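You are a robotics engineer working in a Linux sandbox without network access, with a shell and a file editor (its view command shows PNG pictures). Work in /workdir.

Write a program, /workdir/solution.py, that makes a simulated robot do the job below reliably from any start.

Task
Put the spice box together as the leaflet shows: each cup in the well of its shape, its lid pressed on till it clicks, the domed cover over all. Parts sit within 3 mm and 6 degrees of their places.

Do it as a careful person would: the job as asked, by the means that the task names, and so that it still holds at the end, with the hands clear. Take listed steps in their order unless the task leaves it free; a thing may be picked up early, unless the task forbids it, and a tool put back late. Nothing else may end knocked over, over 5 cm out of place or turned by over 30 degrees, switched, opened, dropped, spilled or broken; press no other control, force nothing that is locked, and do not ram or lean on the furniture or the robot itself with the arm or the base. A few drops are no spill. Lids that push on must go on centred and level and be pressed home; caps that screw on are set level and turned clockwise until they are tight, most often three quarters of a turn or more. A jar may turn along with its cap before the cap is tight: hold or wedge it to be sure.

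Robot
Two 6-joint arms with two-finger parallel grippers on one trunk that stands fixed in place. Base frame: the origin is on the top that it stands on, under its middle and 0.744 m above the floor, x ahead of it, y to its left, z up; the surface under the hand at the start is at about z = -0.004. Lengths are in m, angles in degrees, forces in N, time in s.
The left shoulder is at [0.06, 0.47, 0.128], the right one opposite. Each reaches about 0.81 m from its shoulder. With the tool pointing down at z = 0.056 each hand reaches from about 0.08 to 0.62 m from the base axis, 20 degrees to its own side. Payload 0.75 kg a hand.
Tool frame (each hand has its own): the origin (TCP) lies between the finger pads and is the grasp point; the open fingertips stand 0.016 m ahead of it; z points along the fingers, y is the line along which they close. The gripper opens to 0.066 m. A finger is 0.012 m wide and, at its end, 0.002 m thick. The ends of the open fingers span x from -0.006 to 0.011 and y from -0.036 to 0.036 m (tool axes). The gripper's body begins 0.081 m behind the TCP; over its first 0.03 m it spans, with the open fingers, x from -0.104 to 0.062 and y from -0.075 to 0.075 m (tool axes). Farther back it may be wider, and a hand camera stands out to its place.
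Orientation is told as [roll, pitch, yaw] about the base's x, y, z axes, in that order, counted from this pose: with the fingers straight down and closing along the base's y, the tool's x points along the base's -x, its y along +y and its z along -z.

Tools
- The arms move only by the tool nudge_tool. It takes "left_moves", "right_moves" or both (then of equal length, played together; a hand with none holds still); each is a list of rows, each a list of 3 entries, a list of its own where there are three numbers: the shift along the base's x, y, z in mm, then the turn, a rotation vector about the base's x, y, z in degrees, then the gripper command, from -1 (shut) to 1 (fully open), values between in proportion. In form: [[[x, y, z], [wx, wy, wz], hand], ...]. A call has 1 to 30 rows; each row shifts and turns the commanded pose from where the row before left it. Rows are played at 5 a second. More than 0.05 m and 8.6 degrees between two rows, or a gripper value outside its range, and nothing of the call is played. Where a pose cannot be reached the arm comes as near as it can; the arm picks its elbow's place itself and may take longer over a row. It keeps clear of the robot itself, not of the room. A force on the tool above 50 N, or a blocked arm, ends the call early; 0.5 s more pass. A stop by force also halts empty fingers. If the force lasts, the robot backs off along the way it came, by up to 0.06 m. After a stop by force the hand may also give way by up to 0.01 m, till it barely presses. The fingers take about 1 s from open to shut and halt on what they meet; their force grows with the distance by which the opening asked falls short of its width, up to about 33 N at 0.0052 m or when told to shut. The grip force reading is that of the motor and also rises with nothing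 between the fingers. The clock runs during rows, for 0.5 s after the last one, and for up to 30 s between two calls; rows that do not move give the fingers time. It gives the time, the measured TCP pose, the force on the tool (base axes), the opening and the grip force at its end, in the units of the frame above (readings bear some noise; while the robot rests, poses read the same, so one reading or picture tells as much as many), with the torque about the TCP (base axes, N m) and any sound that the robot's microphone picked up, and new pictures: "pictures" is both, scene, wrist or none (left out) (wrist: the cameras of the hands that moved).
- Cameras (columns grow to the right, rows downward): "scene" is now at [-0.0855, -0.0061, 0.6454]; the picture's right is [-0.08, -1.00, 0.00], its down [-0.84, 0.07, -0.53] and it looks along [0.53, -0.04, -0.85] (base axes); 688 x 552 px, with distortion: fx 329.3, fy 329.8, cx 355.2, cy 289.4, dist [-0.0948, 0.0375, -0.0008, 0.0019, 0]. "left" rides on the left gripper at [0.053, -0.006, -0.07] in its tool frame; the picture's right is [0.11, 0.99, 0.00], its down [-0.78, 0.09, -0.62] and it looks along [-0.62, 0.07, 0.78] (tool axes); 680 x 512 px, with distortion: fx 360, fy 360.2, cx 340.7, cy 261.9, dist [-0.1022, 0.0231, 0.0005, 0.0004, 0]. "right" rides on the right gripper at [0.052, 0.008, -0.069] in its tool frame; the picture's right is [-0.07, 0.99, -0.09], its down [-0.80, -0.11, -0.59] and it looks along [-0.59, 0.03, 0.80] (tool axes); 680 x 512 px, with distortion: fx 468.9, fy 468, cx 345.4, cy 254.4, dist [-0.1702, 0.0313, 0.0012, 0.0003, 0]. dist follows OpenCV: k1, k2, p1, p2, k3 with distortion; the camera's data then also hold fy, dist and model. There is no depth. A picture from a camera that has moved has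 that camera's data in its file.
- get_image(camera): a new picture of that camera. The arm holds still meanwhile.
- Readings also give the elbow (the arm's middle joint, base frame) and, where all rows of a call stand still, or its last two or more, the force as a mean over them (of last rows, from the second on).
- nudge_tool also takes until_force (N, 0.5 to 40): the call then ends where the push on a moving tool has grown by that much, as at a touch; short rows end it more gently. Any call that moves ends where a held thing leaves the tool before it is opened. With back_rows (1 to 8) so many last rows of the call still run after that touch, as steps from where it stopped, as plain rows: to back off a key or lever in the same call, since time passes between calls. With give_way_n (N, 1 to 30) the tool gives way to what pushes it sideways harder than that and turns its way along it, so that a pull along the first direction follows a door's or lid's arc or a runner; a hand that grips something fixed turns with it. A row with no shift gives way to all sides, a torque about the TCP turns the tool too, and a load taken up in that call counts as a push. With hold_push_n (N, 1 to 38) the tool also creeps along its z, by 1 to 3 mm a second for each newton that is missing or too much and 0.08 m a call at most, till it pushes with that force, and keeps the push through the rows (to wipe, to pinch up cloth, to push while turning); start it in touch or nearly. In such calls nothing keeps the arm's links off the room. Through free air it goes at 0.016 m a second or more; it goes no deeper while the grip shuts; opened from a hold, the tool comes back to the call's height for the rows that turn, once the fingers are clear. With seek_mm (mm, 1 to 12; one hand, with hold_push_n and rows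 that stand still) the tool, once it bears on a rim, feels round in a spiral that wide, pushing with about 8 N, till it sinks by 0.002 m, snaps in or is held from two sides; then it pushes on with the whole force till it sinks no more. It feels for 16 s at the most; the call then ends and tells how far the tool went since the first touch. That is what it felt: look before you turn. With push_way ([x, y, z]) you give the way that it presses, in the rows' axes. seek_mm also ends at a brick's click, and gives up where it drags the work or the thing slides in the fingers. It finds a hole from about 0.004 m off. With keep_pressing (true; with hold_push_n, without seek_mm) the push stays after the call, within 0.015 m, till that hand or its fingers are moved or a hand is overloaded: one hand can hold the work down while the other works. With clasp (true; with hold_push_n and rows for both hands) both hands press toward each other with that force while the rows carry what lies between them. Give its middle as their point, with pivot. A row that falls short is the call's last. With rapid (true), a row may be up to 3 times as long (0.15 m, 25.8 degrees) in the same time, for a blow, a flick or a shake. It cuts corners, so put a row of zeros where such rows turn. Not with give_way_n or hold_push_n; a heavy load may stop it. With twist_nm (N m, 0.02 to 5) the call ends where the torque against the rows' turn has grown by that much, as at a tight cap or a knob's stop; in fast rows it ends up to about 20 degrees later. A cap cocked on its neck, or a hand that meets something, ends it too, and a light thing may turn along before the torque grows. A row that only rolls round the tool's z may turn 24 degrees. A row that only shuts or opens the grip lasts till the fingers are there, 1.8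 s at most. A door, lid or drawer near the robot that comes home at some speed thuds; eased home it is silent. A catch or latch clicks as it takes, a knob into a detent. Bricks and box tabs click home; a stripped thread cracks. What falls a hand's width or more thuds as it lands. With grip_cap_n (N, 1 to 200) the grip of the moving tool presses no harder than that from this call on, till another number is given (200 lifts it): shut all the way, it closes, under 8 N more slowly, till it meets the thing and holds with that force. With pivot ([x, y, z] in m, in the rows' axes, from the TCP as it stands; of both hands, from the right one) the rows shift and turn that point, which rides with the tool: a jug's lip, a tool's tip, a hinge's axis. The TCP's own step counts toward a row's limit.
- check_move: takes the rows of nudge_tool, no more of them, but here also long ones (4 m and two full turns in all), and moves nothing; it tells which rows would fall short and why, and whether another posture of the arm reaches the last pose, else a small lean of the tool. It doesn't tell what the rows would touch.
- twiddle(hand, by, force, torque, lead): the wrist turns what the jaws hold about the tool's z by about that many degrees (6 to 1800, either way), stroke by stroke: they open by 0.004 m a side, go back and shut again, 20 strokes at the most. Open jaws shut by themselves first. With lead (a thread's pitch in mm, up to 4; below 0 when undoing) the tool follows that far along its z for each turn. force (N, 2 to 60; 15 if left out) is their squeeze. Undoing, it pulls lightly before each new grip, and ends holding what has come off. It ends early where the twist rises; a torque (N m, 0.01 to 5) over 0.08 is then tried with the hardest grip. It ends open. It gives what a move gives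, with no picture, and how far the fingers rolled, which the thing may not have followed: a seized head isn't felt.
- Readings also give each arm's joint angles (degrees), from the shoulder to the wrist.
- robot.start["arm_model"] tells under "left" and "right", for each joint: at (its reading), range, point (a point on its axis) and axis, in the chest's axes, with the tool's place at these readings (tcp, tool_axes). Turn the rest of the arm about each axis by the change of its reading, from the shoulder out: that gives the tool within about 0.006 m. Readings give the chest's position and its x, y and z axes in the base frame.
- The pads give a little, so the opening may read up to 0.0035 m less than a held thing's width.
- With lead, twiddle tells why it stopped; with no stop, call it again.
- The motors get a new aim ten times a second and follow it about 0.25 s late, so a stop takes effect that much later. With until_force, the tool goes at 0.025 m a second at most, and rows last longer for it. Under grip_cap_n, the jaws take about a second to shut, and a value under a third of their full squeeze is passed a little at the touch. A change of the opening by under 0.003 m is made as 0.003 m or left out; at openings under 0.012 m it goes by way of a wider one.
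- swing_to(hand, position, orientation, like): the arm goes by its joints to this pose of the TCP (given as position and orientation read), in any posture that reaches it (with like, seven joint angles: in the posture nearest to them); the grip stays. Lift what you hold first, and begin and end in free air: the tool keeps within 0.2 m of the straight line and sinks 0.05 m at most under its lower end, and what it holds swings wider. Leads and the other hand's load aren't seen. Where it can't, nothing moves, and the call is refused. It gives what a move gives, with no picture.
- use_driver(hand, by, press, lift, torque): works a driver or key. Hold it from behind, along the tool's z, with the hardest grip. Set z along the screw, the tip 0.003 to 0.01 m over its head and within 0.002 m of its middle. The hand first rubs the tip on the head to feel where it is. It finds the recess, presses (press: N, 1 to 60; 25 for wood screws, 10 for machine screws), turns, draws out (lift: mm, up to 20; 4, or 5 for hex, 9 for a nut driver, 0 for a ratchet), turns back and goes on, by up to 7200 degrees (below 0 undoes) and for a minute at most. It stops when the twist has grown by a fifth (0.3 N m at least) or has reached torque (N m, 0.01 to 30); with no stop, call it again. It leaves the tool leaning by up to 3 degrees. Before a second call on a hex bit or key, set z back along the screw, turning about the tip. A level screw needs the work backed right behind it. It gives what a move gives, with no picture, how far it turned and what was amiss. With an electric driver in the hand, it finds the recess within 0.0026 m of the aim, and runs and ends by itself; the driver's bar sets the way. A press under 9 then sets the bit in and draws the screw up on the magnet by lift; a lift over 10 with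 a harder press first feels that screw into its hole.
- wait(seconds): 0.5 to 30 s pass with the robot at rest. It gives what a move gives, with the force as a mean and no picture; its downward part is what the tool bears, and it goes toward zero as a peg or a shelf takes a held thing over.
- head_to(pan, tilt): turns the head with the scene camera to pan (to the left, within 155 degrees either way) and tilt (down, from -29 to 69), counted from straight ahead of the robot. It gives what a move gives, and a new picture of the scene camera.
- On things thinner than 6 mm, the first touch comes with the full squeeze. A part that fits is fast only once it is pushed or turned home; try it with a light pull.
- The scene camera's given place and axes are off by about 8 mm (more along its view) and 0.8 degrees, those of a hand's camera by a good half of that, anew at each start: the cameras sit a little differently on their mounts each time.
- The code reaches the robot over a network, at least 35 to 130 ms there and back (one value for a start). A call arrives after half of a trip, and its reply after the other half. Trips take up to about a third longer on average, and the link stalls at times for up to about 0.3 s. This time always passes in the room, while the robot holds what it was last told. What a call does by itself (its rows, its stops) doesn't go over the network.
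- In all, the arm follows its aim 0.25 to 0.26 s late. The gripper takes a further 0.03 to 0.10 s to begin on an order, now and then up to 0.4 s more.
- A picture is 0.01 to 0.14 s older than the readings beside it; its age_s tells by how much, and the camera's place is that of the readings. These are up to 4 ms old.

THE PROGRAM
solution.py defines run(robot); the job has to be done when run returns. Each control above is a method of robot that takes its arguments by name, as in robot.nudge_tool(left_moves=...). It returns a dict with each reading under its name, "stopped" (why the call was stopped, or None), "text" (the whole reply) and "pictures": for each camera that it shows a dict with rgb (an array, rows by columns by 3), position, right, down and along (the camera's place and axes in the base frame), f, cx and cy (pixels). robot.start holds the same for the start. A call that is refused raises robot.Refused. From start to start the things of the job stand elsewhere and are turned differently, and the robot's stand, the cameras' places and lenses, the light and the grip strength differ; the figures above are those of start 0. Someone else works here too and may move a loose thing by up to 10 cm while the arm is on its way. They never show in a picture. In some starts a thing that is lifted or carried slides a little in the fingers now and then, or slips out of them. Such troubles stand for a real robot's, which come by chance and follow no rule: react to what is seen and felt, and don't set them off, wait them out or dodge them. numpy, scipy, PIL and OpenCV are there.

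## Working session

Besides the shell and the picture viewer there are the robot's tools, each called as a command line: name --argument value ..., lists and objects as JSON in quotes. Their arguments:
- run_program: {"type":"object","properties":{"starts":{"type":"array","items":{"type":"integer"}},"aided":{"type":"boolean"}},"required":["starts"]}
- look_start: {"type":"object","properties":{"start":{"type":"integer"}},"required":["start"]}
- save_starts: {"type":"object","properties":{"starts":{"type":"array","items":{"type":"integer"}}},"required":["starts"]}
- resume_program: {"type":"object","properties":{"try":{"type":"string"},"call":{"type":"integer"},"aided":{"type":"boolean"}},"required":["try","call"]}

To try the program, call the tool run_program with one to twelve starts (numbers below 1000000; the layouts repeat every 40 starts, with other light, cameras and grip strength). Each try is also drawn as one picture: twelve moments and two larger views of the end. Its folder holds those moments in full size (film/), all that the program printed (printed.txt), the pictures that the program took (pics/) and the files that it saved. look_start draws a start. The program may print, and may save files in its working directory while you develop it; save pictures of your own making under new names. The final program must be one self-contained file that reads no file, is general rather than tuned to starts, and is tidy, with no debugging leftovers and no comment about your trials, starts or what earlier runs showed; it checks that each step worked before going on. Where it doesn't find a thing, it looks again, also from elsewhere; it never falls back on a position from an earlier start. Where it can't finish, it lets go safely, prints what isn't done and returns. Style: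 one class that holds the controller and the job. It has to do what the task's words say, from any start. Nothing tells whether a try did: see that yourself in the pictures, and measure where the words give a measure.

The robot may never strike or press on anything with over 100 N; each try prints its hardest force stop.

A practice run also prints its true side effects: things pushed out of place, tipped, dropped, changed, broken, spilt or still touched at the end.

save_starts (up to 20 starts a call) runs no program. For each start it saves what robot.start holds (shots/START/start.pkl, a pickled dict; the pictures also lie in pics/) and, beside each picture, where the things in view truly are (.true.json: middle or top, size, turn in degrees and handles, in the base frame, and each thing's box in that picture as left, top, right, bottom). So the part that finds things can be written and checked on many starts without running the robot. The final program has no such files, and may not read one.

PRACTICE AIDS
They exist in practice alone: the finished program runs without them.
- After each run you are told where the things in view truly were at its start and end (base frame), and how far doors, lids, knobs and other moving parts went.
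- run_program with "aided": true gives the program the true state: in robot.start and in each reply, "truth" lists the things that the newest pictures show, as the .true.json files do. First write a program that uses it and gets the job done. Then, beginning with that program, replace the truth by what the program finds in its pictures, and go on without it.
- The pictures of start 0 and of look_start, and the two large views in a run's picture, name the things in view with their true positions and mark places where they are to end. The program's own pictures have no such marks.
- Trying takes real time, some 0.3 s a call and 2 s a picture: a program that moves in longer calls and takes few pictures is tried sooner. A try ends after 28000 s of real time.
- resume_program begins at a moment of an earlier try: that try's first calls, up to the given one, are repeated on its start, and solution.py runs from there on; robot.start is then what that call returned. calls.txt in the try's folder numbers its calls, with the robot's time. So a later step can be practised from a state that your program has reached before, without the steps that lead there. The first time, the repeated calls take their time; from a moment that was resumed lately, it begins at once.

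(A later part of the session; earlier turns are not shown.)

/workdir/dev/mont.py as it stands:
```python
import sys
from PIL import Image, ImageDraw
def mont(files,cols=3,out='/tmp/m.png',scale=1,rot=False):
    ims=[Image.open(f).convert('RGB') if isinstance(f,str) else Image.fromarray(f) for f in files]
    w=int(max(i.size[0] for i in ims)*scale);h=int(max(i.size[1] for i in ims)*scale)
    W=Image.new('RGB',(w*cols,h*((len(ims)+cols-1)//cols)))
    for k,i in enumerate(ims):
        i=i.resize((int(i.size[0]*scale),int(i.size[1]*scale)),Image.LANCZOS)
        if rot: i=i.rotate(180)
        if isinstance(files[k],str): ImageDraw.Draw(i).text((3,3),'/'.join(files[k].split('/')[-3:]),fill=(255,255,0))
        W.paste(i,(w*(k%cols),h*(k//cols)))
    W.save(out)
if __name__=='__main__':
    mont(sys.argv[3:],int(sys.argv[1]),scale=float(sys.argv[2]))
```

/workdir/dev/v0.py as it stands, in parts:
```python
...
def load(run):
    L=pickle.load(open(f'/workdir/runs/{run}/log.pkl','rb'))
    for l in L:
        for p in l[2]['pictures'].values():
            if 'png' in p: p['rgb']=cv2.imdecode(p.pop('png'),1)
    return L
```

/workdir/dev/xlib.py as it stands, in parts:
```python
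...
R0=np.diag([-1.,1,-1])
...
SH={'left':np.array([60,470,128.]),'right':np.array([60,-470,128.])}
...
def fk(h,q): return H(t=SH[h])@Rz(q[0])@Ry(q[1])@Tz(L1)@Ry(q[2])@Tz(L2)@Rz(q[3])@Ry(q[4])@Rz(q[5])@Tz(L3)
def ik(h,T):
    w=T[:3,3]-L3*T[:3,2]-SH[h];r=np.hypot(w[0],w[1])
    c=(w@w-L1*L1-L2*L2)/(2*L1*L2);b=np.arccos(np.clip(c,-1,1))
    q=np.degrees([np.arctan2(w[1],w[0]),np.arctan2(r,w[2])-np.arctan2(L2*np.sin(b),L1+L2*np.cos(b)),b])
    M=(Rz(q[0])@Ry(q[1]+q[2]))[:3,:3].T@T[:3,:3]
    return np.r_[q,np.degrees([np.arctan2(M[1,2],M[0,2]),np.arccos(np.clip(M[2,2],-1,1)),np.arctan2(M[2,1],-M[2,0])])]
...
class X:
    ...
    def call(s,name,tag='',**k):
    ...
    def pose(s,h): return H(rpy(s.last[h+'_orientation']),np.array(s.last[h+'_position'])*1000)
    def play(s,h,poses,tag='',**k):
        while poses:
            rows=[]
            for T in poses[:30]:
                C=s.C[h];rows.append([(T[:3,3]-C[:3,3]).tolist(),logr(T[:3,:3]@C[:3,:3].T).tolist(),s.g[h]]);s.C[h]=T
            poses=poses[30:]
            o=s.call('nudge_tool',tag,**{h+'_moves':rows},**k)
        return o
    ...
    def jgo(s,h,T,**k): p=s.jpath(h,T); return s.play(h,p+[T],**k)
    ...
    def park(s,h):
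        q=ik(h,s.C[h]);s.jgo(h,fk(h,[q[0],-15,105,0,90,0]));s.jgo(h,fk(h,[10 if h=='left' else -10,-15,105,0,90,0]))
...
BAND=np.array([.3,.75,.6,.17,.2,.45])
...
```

```bash
cd /workdir; head -42 runs/004_start0/printed.txt; ls runs/004_start0/pics/*.png | xargs -n1 basename | tr '\n' ' '
```

```text
l  dq [-66.2  21.    1.7 -18.4 -60.5  32.5] err [ 0.07  0.55  0.21  1.05 -0.43 -1.4 ] off [ 0.39  0.15  0.48 -0.   -0.64 -0.31] xyz [ 2.4   1.29 -5.37] [-0.4, -1.5, 3.7] 0.0659 []
l  dq [ -0.1  11.1   9.5 -35.5 -17.2  37.9] err [ 0.23 -0.26  0.04  2.49 -0.12 -2.76] off [ 0.32 -0.4   0.27 -1.06 -0.21  1.09] xyz [2.27 2.34 0.66] [1.4, -0.7, 5.1] 0.0659 []
r  dq [ 69.5  54.4 -53.5   0.5   0.4 -26.8] err [ 0.09 -0.11  0.16  0.28  0.37 -0.19] off [ 0.07 -0.17  1.07 -0.19 -0.81  0.66] xyz [-2.49 -0.79  0.09] [-6.7, -11.2, -2.0] 0.0659 []
r  dq [ -0.1   3.9  13.9  -0.3 -18.2   0.2] err [-0.24 -0.07  0.52 -0.35 -0.27  0.26] off [-0.02 -0.07  0.91 -0.48 -1.18  0.86] xyz [ 1.94 -3.04 -2.01] [0.8, 1.6, 4.2] 0.0659 []
[305. -45.  -4.]
r  dq [ 0.2  1.5  1.1  0.3 -2.7 -0.3] err [ 0.25 -0.1   0.19 -0.02 -0.08 -0.09] off [ 0.21 -0.    0.39 -0.13 -0.92  0.6 ] xyz [-2.12  0.54 -0.08] [1.0, 0.7, 3.8] 0.0659 []
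r  dq [-0.3  0.1 -0.2  0.   0.1  0.1] err [-0.12 -0.   -0.27  0.13  0.24 -0.01] off [-0.04  0.09  0.2  -0.11 -0.84  0.69] xyz [0.81 0.24 1.33] [-6.4, -8.8, 0.5] 0.0659 []
r  dq [ 0.1  0.   0.3 -0.1 -0.2  0. ] err [ 0.04 -0.05  0.54 -0.   -0.48  0.19] off [ 0.08  0.1   0.47 -0.24 -1.08  0.7 ] xyz [-0.88 -0.85 -2.18] [2.5, 1.9, 3.2] 0.0659 []
r  dq [-0.   1.3  0.5  0.  -1.9 -0.2] err [ 0.01 -0.12  0.08 -0.26 -0.17 -0.37] off [ 0.04  0.15 -0.07 -0.23 -0.6   0.51] xyz [ 0.81 -0.04  0.67] [0.6, 1.5, 4.0] 0.0659 []
r  dq [-0.   0.1 -0.1  0.3  0.2  0.4] err [-0.03  0.13 -0.72  0.15  0.77  0.35] off [ 0.03  0.27 -0.16  0.02 -0.43  0.87] xyz [0.32 1.03 2.32] [-6.3, -10.0, 2.1] 0.0659 []
grip 0 0.0115 32.7 41.4
r  dq [ 0.1 -3.7 -3.4 -0.3  7.2 -0.4] err [-0.04 -0.    0.22 -0.09 -0.34 -0.2 ] off [ 0.06  0.12  0.61 -0.28 -0.95  0.52] xyz [ 0.57 -0.23 -1.09] [1.3, 1.9, -5.7] 0.0115 []
r  dq [  3.9  12.4 -25.9   0.1  13.6   4. ] err [-2.31  0.87  0.89 -0.9   0.94  0.15] off [ 0.1   0.13  0.38 -0.19 -0.61  0.73] xyz [ 19.   -18.01 -12.79] [-10.0, -32.5, -9.7] 0.0115 []
STOPPED nudge_tool  stopped in row 7 (right hand): the force on the tool passed its limit at 50 N (the readings are from after the stop); the commanded pose is now the measured one
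r  dq [ -4.1 -22.4  43.7  29.2 -52.  -25.4] err [  3.24   9.85 -15.84 -17.83  20.16  17.15] off [ 2.41 -0.75 -0.51  0.72 -1.59  0.58] xyz [ -4.1    2.23 -31.13] [-4.3, -11.9, -0.4] 0.0115 []
r  dq [  3.1  11.7 -28.8 -10.5  30.9   8.1] err [-1.09  3.96 -1.72  7.   -2.09 -7.61] off [ -0.83 -10.51  15.3   18.64 -21.89 -16.57] xyz [ -7.52  15.67 -27.94] [-7.8, -25.4, -6.0] 0.0115 []
[314.  13.  -4.]
r  dq [-0.7 -3.4  4.4 -7.  -1.1 32.8] err [-1.79  1.7  -1.59 10.5   3.08 -6.7 ] off [  0.26 -14.45  17.02  11.55 -19.8   -8.96] xyz [-19.43   4.68  -4.5 ] [7.5, 14.3, -1.5] 0.0115 []
r  dq [  1.8  -1.7   1.6 -10.5  -3.1   6.7] err [-0.24 -1.1   1.42  2.32 -1.05 -1.43] off [  2.05 -16.15  18.6    0.9  -22.93  -2.26] xyz [-5.58  1.79  3.26] [10.4, 16.9, -0.2] 0.0115 []
r  dq [ 0.2  1.1 -1.4 -2.3  1.   1.4] err [-0.13  0.62 -1.99  0.53  1.04 -0.52] off [  2.28 -15.06  17.18  -1.45 -21.87  -0.83] xyz [1.19 3.54 4.43] [-7.9, -16.7, -1.7] 0.0115 []
r  dq [ 0.1 -0.4  3.1 -0.5 -2.4  0.5] err [-0.03 -0.46  1.97  0.28 -1.14  0.03] off [  2.41 -15.67  19.17  -1.99 -22.91  -0.32] xyz [-2.3  -3.04 -5.77] [11.0, 18.0, -1.4] 0.0115 []
r  dq [ 0.   0.5 -2.  -0.3  1.1 -0. ] err [ 0.18  0.45 -1.85 -0.56  1.1  -0.05] off [  2.45 -15.22  17.2   -2.27 -21.77  -0.35] xyz [1.69 2.81 5.37] [-8.3, -15.9, -1.7] 0.0115 []
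r down46 dq [-0.2 -0.2  2.6  0.6 -2.1  0.1] err [-0.12 -0.85  1.73  0.25 -1.21 -0.17] off [  2.27 -15.66  19.06  -1.71 -22.86  -0.35] xyz [-0.71 -2.02 -0.79] [9.3, 16.7, 1.9] 0.0115 []
r down44 dq [ 0.1  0.9 -1.5 -0.3  0.9  0.2] err [-0.06  0.65 -1.42  0.17  0.83  0.23] off [  2.39 -14.81  17.33  -1.96 -21.65  -0.18] xyz [1.04 2.03 1.1 ] [-8.6, -15.0, -1.3] 0.0115 []
r down42 dq [ 0.1 -0.6  1.7 -0.2 -1.1 -0.2] err [ 0.11 -0.82  0.97 -0.36 -0.76 -0.15] off [  2.45 -15.46  18.75  -2.14 -22.48  -0.41] xyz [-0.05 -0.48  2.87] [9.1, 16.8, 3.3] 0.0115 []
r down41 dq [-0.1  0.9 -0.9  0.4  0.6  0.2] err [-0.05  0.43 -1.61  0.26  1.24  0.03] off [  2.34 -14.64  17.79  -1.77 -21.71  -0.25] xyz [0.54 1.92 4.2 ] [-8.6, -14.3, 4.9] 0.0115 []
r down40 dq [ 0.1 -0.4  1.7 -0.3 -1.4 -0. ] err [ 0.07 -1.03  1.14 -0.06 -1.04  0.15] off [  2.39 -15.07  19.39  -2.04 -22.95  -0.28] xyz [-0.36  0.21  3.99] [7.6, 13.7, 6.6] 0.0115 []
r down39 dq [-0.1  1.1 -1.   0.1  0.9 -0.2] err [ 0.03  0.35 -1.65 -0.05  1.38 -0.26] off [  2.32 -14.04  18.26  -1.97 -21.9   -0.43] xyz [0.74 1.64 5.21] [-8.2, -12.7, 12.9] 0.0115 []
r down38 dq [-0.  -0.3  1.8  0.  -1.5  0.3] err [-0.15 -1.09  1.01  0.44 -1.06 -0.04] off [  2.3  -14.39  19.91  -1.93 -23.28  -0.17] xyz [0.25 0.7  5.3 ] [4.7, 10.7, 11.9] 0.0115 []
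0 [316.15  17.16  55.21] [5.62, 10.55, 13.66] [-0.13, 0.02, 0.13] ['t: 67.1', 'stops so far: 1, the hardest at 50 N']
1 [316.15  17.16  55.21] [-1.2, -1.44, 12.71] [-0.01, 0.0, 0.14] ['t: 68.5', 'stops so far: 1, the hardest at 50 N']
2 [316.15  17.26  55.12] [3.09, 7.17, 16.66] [-0.12, 0.07, 0.07] ['t: 69.9', 'stops so far: 1, the hardest at 50 N']
3 [316.15  17.26  55.03] [2.48, 5.83, 17.91] [-0.1, 0.1, 0.08] ['t: 71.4', 'stops so far: 1, the hardest at 50 N']
4 [316.14  17.56  54.65] [2.78, 5.43, 19.2] [-0.12, 0.1, 0.08] ['t: 72.8', 'stops so far: 1, the hardest at 50 N']
5 [316.15  17.66  54.36] [1.8, 4.09, 20.31] [-0.1, 0.14, 0.08] ['t: 74.1', 'stops so far: 1, the hardest at 50 N']
6 [316.24  17.76  54.27] [1.61, 3.45, 22.35] [-0.11, 0.25, 0.07] ['t: 75.7', 'stops so far: 1, the hardest at 50 N']
7 [316.45  17.76  53.77] [1.64, 3.15, 24.32] [-0.15, 0.31, 0.08] ['t: 77.0', 'stops so far: 1, the hardest at 50 N']
8 [316.54  17.86  53.8 ] [2.38, 3.98, 25.02] [-0.18, 0.32, 0.03] ['t: 78.4', 'stops so far: 1, the hardest at 50 N']
9 [316.74  17.96  53.7 ] [1.77, 3.86, 27.14] [-0.18, 0.35, 0.05] ['t: 79.9', 'stops so far: 1, the hardest at 50 N']
10 [316.94  18.16  53.61] [1.32, 3.04, 28.79] [-0.25, 0.42, 0.1] ['t: 81.3', 'stops so far: 1, the hardest at 50 N']
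11 [317.23  18.56  53.92] [0.74, 1.79, 30.17] [-0.23, 0.44, 0.06] ['t: 82.7', 'stops so far: 1, the hardest at 50 N']
12 [317.53  18.87  53.84] [1.72, 2.96, 32.85] [-0.3, 0.45, 0.06] ['t: 84.2', 'stops so far: 1, the hardest at 50 N']
000_left.png 000_right.png 000_scene.png 013_left.png 014_right.png 016_left.png 017_right.png 024_left.png 025_right.png 028_left.png 029_right.png 031_left.png 032_right.png 034_left.png 035_right.png 038_left.png 039_right.png 047_left.png 048_right.png 051_left.png 052_right.png 054_left.png 055_right.png 057_left.png 058_right.png 060_left.png 061_right.png 064_left.png 065_right.png 067_left.png 068_right.png 070_left.png 071_right.png 076_left.png 077_right.png 082_left.png 083_right.png 087_left.png 088_right.png 093_left.png 094_right.png 100_left.png 101_right.png 105_left.png 106_right.png 111_left.png 112_right.png 114_left.png 115_right.png 121_left.png 122_right.png 124_left.png 125_right.png 128_left.png 129_right.png 131_left.png 132_right.png 133_scene.png 135_left.png 136_right.png 144_left.png 146_left.png 149_left.png 
```

```bash
cd /workdir/runs/004_start0; sed -n 43,54p printed.txt; cd pics; python3 /workdir/dev/mont.py 3 1 028_left.png 029_right.png 031_left.png 032_right.png 034_left.png 038_left.png 047_left.png 048_right.png 093_left.png
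```

```text
13 [317.93  18.97  53.76] [0.39, -0.12, 33.29] [-0.29, 0.44, 0.06] ['t: 85.6', 'stops so far: 1, the hardest at 50 N']
grip 25 0.0255 0.2 87.9
r  dq [ 0.5  0.2 -7.6 -0.3  8.9 -0.2] err [ 0.18  2.81 -1.07 -0.25  1.05  0.26] off [  2.52 -13.64  18.92  -2.1  -21.93   0.1 ] xyz [ -1.64  -1.24 -21.28] [-9.6, -16.9, -1.2] 0.0255 []
grip 66 0.0655 0.1 92.2
r  dq [ -0.2  -1.3 -13.3   0.3  11.8  -0.3] err [-0.06  1.27 -2.8   0.17  1.41  0.12] off [  2.32 -16.45  20.    -1.84 -23.02  -0.17] xyz [1.19 2.3  2.24] [-10.0, -18.5, -6.3] 0.0655 []
STOPPED nudge_tool  stopped in row 6 (left hand): the force on the tool passed its limit at 50 N (the readings are from after the stop) (hand on the other arm); the commanded pose is now the measured one
l  dq [ -3.6  14.7 -26.5  15.5  16.3  -8.8] err [ 8.02 -3.97  8.81 -3.43 -4.64  0.01] off [ 0.66  0.75  0.31 -1.33  0.23  1.07] xyz [ 49.92  62.95 -12.55] [-1.4, 3.0, -0.9] 0.0659 []
r  dq [ -8.9 -52.6  82.4   1.3 -31.7 -12.5] err [ -5.42  -1.29  13.39  -3.84 -16.23  -2.59] off [  9.21 -16.1   22.62  -0.49 -26.64   3.1 ] xyz [ 14.22 -41.28 -56.58] [4.4, 9.8, 22.0] 0.0655 []
r  dq [ 1.8 -2.5 -4.4  3.8 10.9 -1. ] err [-0.7   0.46  3.39 -1.84  0.35 -1.5 ] off [ 14.63 -14.86   9.2    3.39 -10.34   5.69] xyz [ -8.96 -20.8  -17.7 ] [0.3, -0.2, -4.9] 0.0655 []
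r  dq [ 0.7 -0.5 -3.4  1.8 -0.4  1.5] err [-0.45 -0.99 -0.33  1.99  2.16 -1.16] off [ 15.34 -15.34   5.78   5.25 -10.76   7.19] xyz [-6.97 -0.57  6.56] [0.5, -1.2, -5.6] 0.0655 []
r  dq [ 0.4  3.8  4.  -2.  -8.6  1.2] err [ 0.42  1.71 -1.06 -0.18 -0.02  0.97] off [ 15.79 -14.36   6.11   3.23 -12.93   8.35] xyz [ 2.74  4.68 -3.69] [1.6, 0.4, 3.4] 0.0655 []
r  dq [-0.4 -1.7  1.1  0.2  0.  -1. ] err [-0.57 -0.75  0.34  0.09 -0.53 -0.77] off [ 15.37 -16.05   7.16   3.41 -12.92   7.38] xyz [ 1.94 -1.65  2.1 ] [5.5, 5.9, -0.5] 0.0655 []
```

View /tmp/m.png

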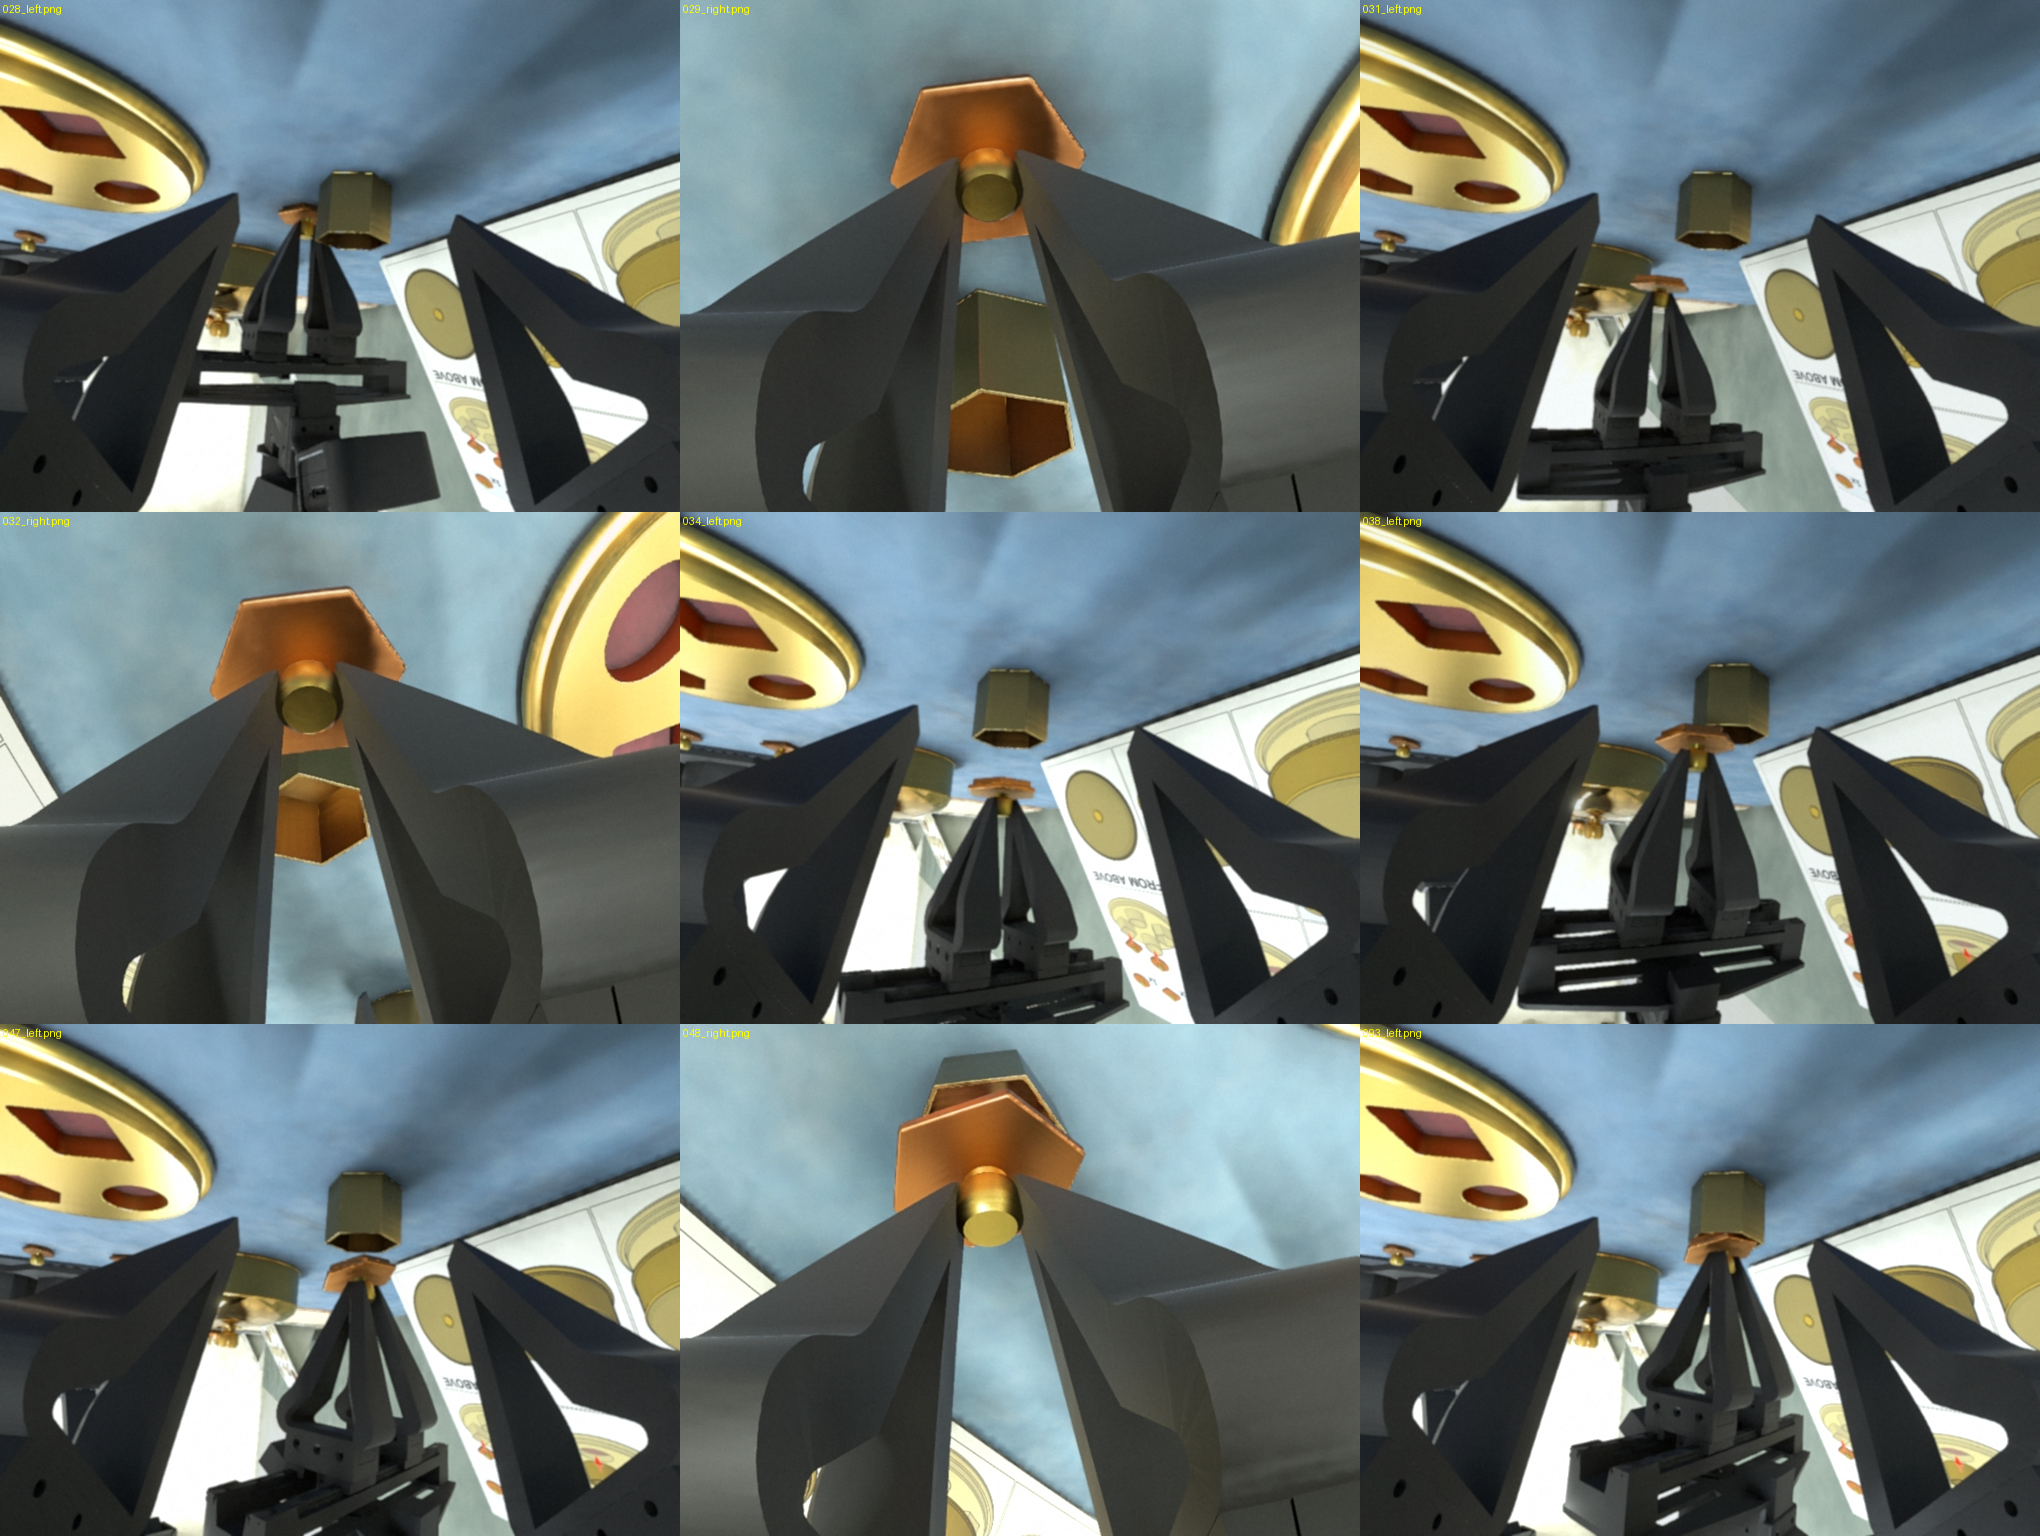

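```bash
cd /workdir/runs/004_start0/pics; python3 - <<'E'
import sys,glob; sys.path.insert(0,'/workdir/dev')
from mont import *
import numpy as np
c=lambda f,x,y,w:np.array(Image.open(f).crop((x-w,y-w*3//4,x+w,y+w*3//4)).resize((680,510),Image.BICUBIC).rotate(180))
mont([c('034_left.png',322,280,48),c('031_left.png',300,290,48),c('028_left.png',150,170,80),'124_left.png','125_right.png','128_left.png','144_left.png','146_left.png','133_scene.png'])
E
```

```text
(no output)
```

View /tmp/m.png

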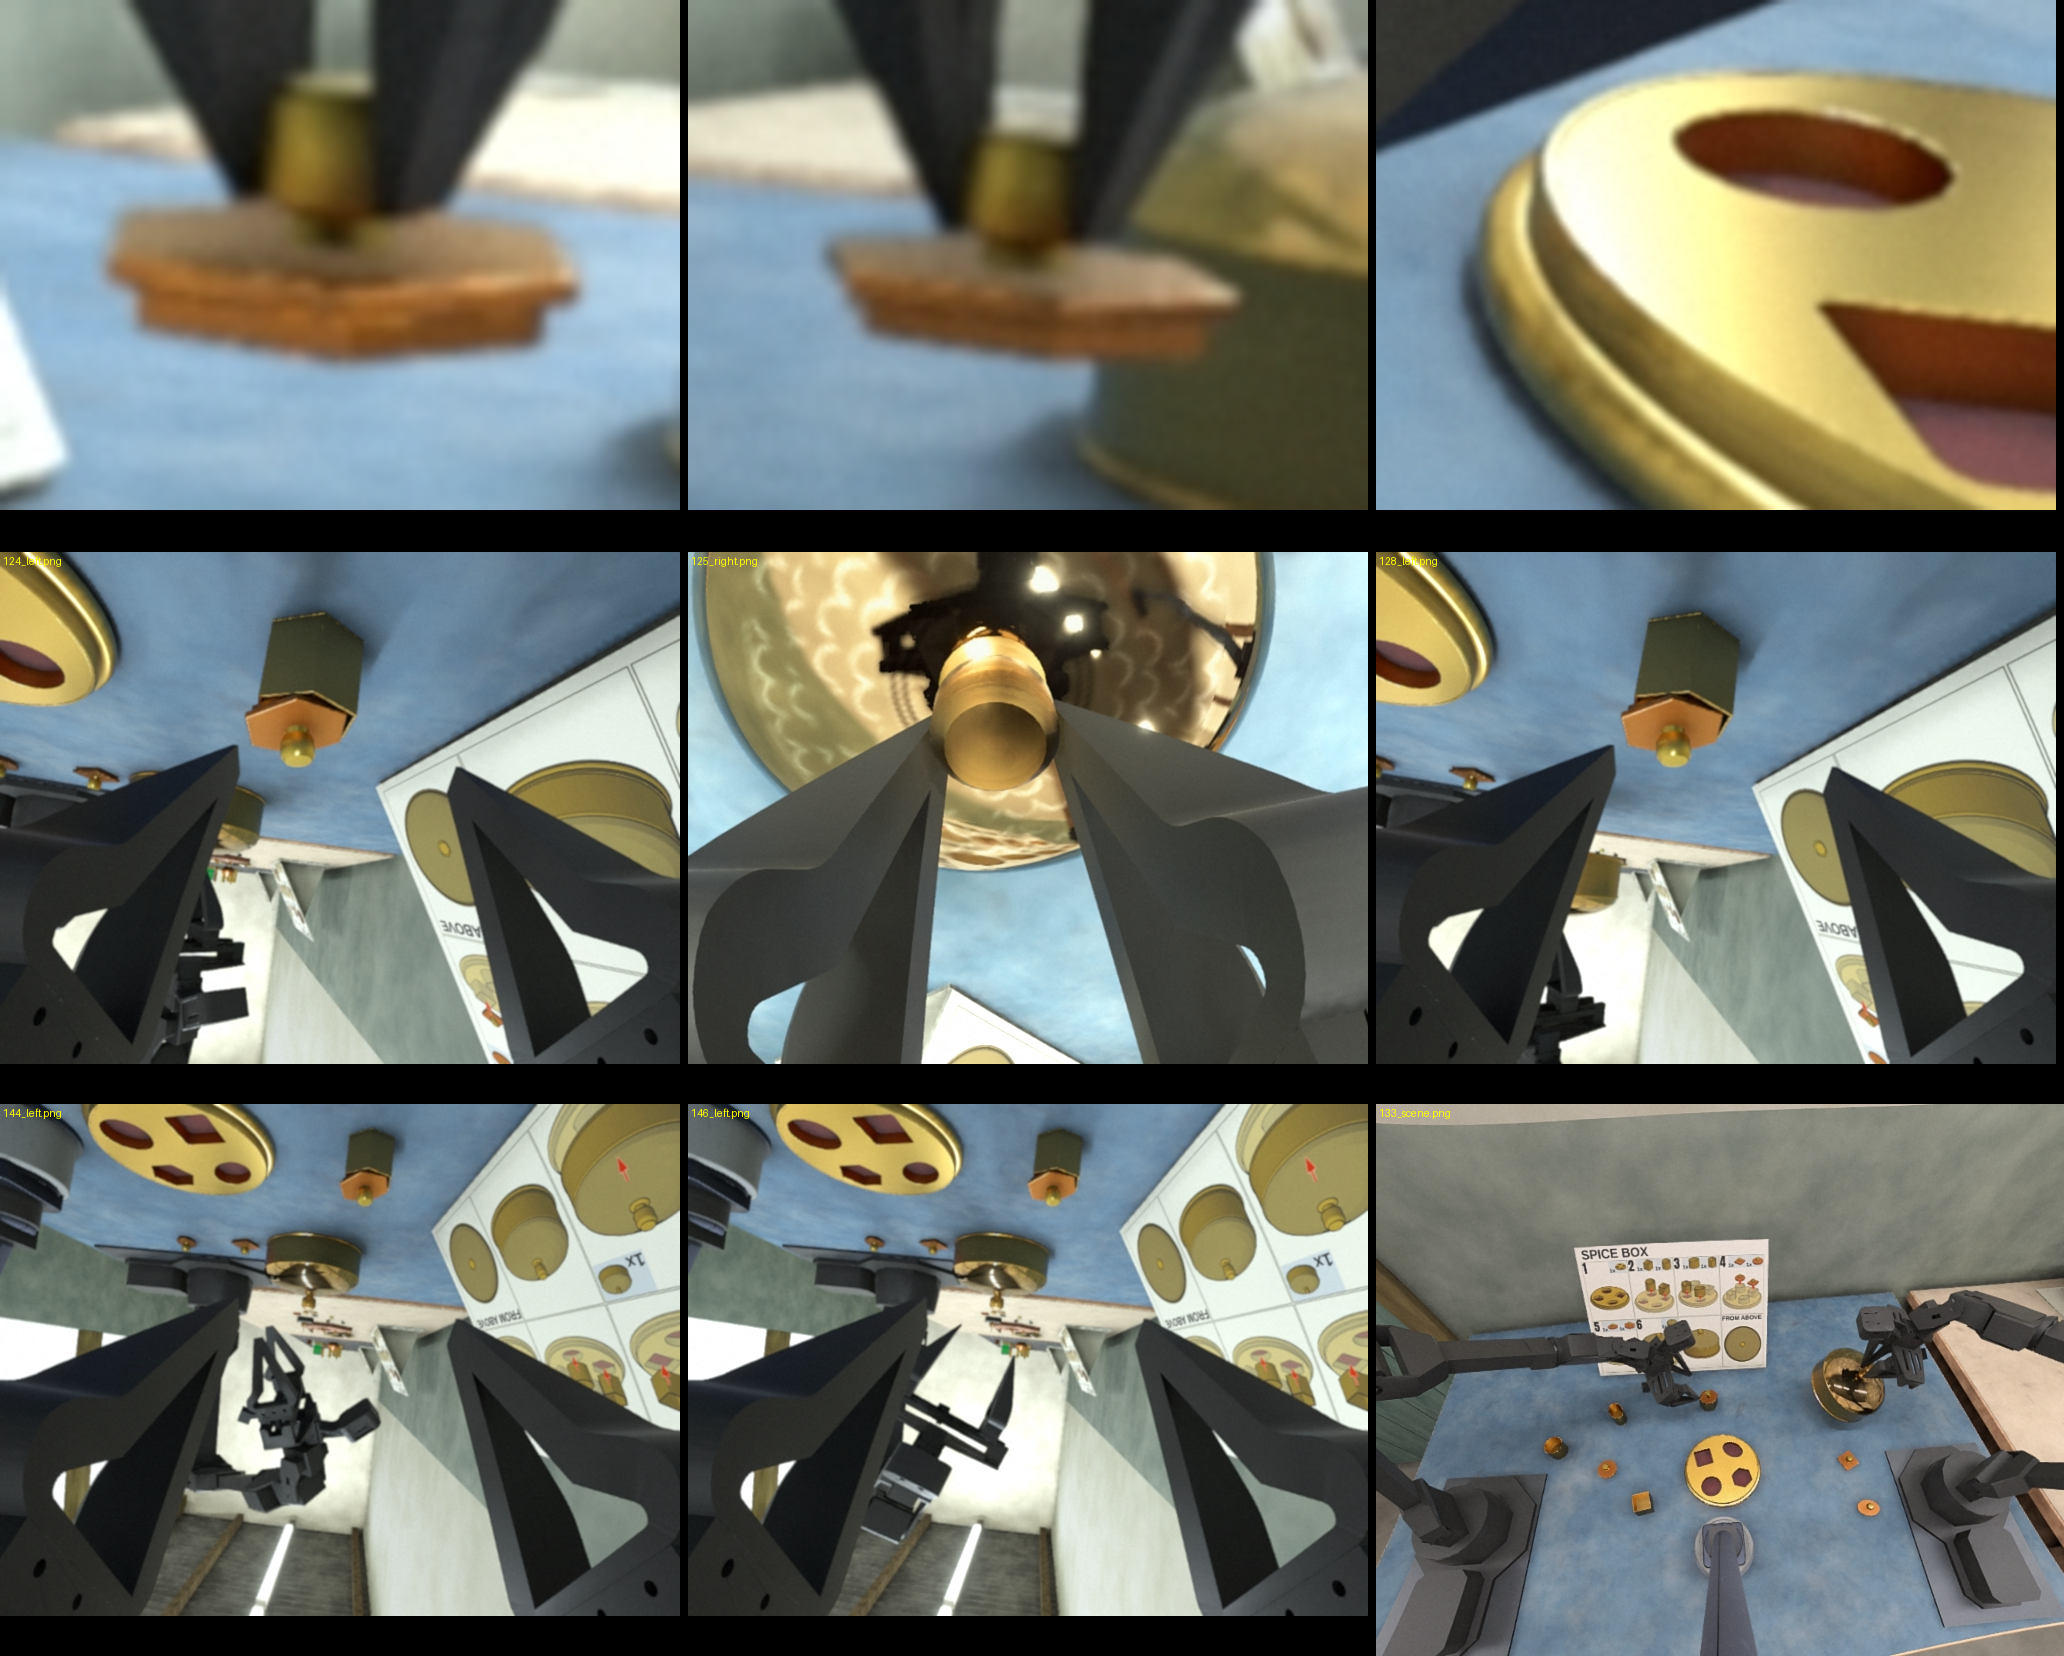

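```bash
cd /workdir; cat > dev/x4.py <<'E'
def run(robot):
    x=X(robot);rng=np.random.default_rng(0)
    try:
        for h in SH: x.park(h)
        out=[]
        for h,q0 in (('right',[0,48,58,0,74,0.]),('left',[-20,55,40,8,65,20.])):
            q0=np.array(q0);q0[0]=-25 if h=='right' else 10;q0[1]-=12
            T=fk(h,q0);x.jgo(h,T)
            o=x.call('swing_to',hand=h,position=(T[:3,3]/1000).tolist(),orientation=Rot.from_matrix(T[:3,:3]@R0).as_euler('xyz',degrees=True).tolist())
            print(o['t'],'swing',q0-ik(h,x.pose(h)),[l for l in o['text'].split('\n') if not l.startswith(('left_','right','chest','head'))])
            def go(qs,tag):
                o=x.play(h,[fk(h,q) for q in qs]);out.append((h,tag,qs[-1]-q0,ik(h,x.pose(h))-q0,o['t']))
            go([q0],'zero');print(out[-1])
            amp=np.array([.8,1.6,1.4,.6,.6,1.])
            for a in np.r_[np.linspace(0,1,9),np.linspace(1,-1,17)[1:],np.linspace(-1,1,17)[1:]]: go([q0+a*amp],'all')
            for j in range(3):
                for a in np.r_[np.linspace(0,1,4),np.linspace(1,-1,13)[1:],np.linspace(-1,1,13)[1:]]: go([q0+a*amp*np.eye(6)[j]],'j%d'%j)
            q=q0
            for n in (1,4):
                for i in range(20):
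                    t=q0+rng.uniform(-2,2,6)*amp;go([q+(t-q)*k/n for k in range(1,n+1)],'r%d'%n);q=t
                    if i<6: go([q]*5,'rest')
            for i in range(20):
                t=q0+rng.uniform(-2,2,6)*amp
                go([t]+[t+a*BAND for a in (1.5,1.5,-1.3,-1.3,1.1,1.1,-.9,-.9,.7,.7,-.5,-.5,.3,.3,0)],'dither')
        pickle.dump(out,open('out.pkl','wb'))
    finally:
        pass
E
cat dev/xlib.py dev/x4.py > solution.py
```

```text
(no output)
```

run_program --starts '[0,6]' --aided true

```text
start 0: the program crashed; ended at 133 s after 145 calls; force stops 0; side effects: none; picture: runs/005_start0/film.png
truly, at the start (base frame, m): spice box base middle [0.155, -0.007, 0.003], turned 12.0 degrees; round spice cup middle [0.219, 0.346, 0.012], turned -72.0 degrees; square spice cup middle [0.09, 0.151, 0.012], turned 101.0 degrees; hexagonal spice cup middle [0.314, 0.013, 0.012], turned 30.0 degrees; oval spice cup middle [0.294, 0.22, 0.012], turned -147.0 degrees; domed cover middle [0.272, -0.248, 0.043], turned -70.0 degrees; round copper lid middle [0.17, 0.233, 0.005], turned 120.0 degrees; square copper lid middle [0.152, -0.274, 0.005], turned 27.0 degrees; hexagonal copper lid middle [0.305, -0.045, 0.005], turned 57.0 degrees; oval copper lid middle [0.051, -0.289, 0.005], turned 82.0 degrees; leaflet middle [0.508, 0.073, 0.126], turned -91.0 degrees
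truly, at the end (base frame, m): spice box base middle [0.155, -0.007, 0.003], turned 12.0 degrees; round spice cup middle [0.219, 0.346, 0.012], turned -72.0 degrees; square spice cup middle [0.09, 0.151, 0.012], turned 101.0 degrees; hexagonal spice cup middle [0.314, 0.013, 0.012], turned 30.0 degrees; oval spice cup middle [0.294, 0.22, 0.012], turned -147.0 degrees; domed cover middle [0.272, -0.248, 0.043], turned -70.0 degrees; round copper lid middle [0.17, 0.233, 0.005], turned 120.0 degrees; square copper lid middle [0.152, -0.274, 0.005], turned 27.0 degrees; hexagonal copper lid middle [0.305, -0.045, 0.005], turned 57.0 degrees; oval copper lid middle [0.051, -0.289, 0.005], turned 82.0 degrees
20.6 swing [ 0.29 -0.47 -0.09 -0.16 -0.34  0.33] ['t: 20.6']
('right', 'zero', array([0., 0., 0., 0., 0., 0.]), array([-0.25,  0.48,  0.12,  0.18,  0.19, -0.4 ]), 21.4)
REFUSED nudge_tool row 1 steps farther than a row can; nothing moved
Traceback (most recent call last):
  File "solution.py", line 146, in run
    t=q0+rng.uniform(-2,2,6)*amp;go([q+(t-q)*k/n for k in range(1,n+1)],'r%d'%n);q=t
                                 ~~^^^^^^^^^^^^^^^^^^^^^^^^^^^^^^^^^^^^^^^^^^^^^
  File "solution.py", line 137, in go
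    o=x.play(h,[fk(h,q) for q in qs]);out.append((h,tag,qs[-1]-q0,ik(h,x.pose(h))-q0,o['t']))
                                                                                     ~^^^^^
TypeError: 'NoneType' object is not subscriptable

start 6: the program crashed; ended at 127 s after 145 calls; force stops 0; side effects: none; picture: runs/005_start6/film.png
truly, at the start (base frame, m): spice box base middle [0.232, 0.006, 0.006], turned -35.0 degrees; round spice cup middle [0.239, 0.284, 0.015], turned -23.0 degrees; square spice cup middle [0.312, 0.231, 0.015], turned 158.0 degrees; hexagonal spice cup middle [0.058, 0.147, 0.015], turned 103.0 degrees; oval spice cup middle [0.415, -0.025, 0.015], turned 26.0 degrees; domed cover middle [0.35, -0.286, 0.046], turned 85.0 degrees; round copper lid middle [0.069, -0.342, 0.008], turned -85.0 degrees; square copper lid middle [0.343, -0.144, 0.008], turned -118.0 degrees; hexagonal copper lid middle [0.2, -0.289, 0.008], turned -74.0 degrees; oval copper lid middle [0.118, 0.326, 0.008], turned -95.0 degrees; leaflet middle [0.559, -0.049, 0.132], turned -96.0 degrees
truly, at the end (base frame, m): spice box base middle [0.232, 0.006, 0.006], turned -35.0 degrees; round spice cup middle [0.239, 0.284, 0.015], turned -23.0 degrees; square spice cup middle [0.312, 0.231, 0.015], turned 158.0 degrees; hexagonal spice cup middle [0.058, 0.147, 0.015], turned 103.0 degrees; oval spice cup middle [0.415, -0.025, 0.015], turned 26.0 degrees; domed cover middle [0.35, -0.286, 0.046], turned 85.0 degrees; round copper lid middle [0.069, -0.342, 0.008], turned -85.0 degrees; square copper lid middle [0.343, -0.144, 0.008], turned -118.0 degrees; hexagonal copper lid middle [0.2, -0.289, 0.008], turned -74.0 degrees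; oval copper lid middle [0.118, 0.326, 0.008], turned -95.0 degrees
18.3 swing [-0.19 -0.49 -0.94 -0.33 -0.18  0.2 ] ['t: 18.3']
('right', 'zero', array([0., 0., 0., 0., 0., 0.]), array([ 0.19,  0.49,  0.95,  0.33,  0.16, -0.2 ]), 19.0)
REFUSED nudge_tool row 1 steps farther than a row can; nothing moved
Traceback (most recent call last):
  File "solution.py", line 146, in run
    t=q0+rng.uniform(-2,2,6)*amp;go([q+(t-q)*k/n for k in range(1,n+1)],'r%d'%n);q=t
                                 ~~^^^^^^^^^^^^^^^^^^^^^^^^^^^^^^^^^^^^^^^^^^^^^
  File "solution.py", line 137, in go
    o=x.play(h,[fk(h,q) for q in qs]);out.append((h,tag,qs[-1]-q0,ik(h,x.pose(h))-q0,o['t']))
                                                                                     ~^^^^^
TypeError: 'NoneType' object is not subscriptable
```

```bash
cd /workdir/dev; cat > a6.py <<'E'
from v0 import *
np.set_printoptions(precision=2)
ims=[]
for s in (0,6):
    O=pickle.load(open(f'../runs/005_start{s}/out.pkl','rb'))
    for h in ('right','left'):
        for j in range(6):
            im=np.full((330,330,3),255,np.uint8);a=[.8,1.6,1.4,.6,.6,1.][j]*2.2
            m=np.mean([o[3][j]-o[2][j] for o in O if o[0]==h and o[1]=='dither'])
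            pt=lambda o:(int(165+o[2][j]/a*160),int(165-(o[2][j]-o[3][j]+m)*130))
            for g in (-1,-.5,0,.5,1): im[int(165-g*130)]=200
            im[:,0]=0;im[0]=0
            for tag,c in (('all',(255,0,0)),('j%d'%j,(0,150,0))):
                P=[pt(o) for o in O if o[0]==h and o[1]==tag]
                if P: cv2.polylines(im,[np.array(P)],False,c)
            for tag,c in (('r1',(0,0,255)),('r4',(0,200,200)),('dither',(0,0,0)),('rest',(255,0,255))):
                for o in O:
                    if o[0]==h and o[1]==tag: cv2.circle(im,pt(o),2,c,-1 if tag!='rest' else 1)
            cv2.putText(im,f'{s} {h} q{j} sag {m:.2f}',(5,15),0,.45,(0,0,0));ims.append(im)
        print(s,h,np.std([o[3]-o[2] for o in O if o[0]==h and o[1]=='dither'],0))
mont(ims,6)
E
python3 a6.py
```

```text
Traceback (most recent call last):
  File "/workdir/dev/a6.py", line 5, in <module>
    O=pickle.load(open(f'../runs/005_start{s}/out.pkl','rb'))
                  ~~~~^^^^^^^^^^^^^^^^^^^^^^^^^^^^^^^^^^^^^^
FileNotFoundError: [Errno 2] No such file or directory: '../runs/005_start0/out.pkl'
```

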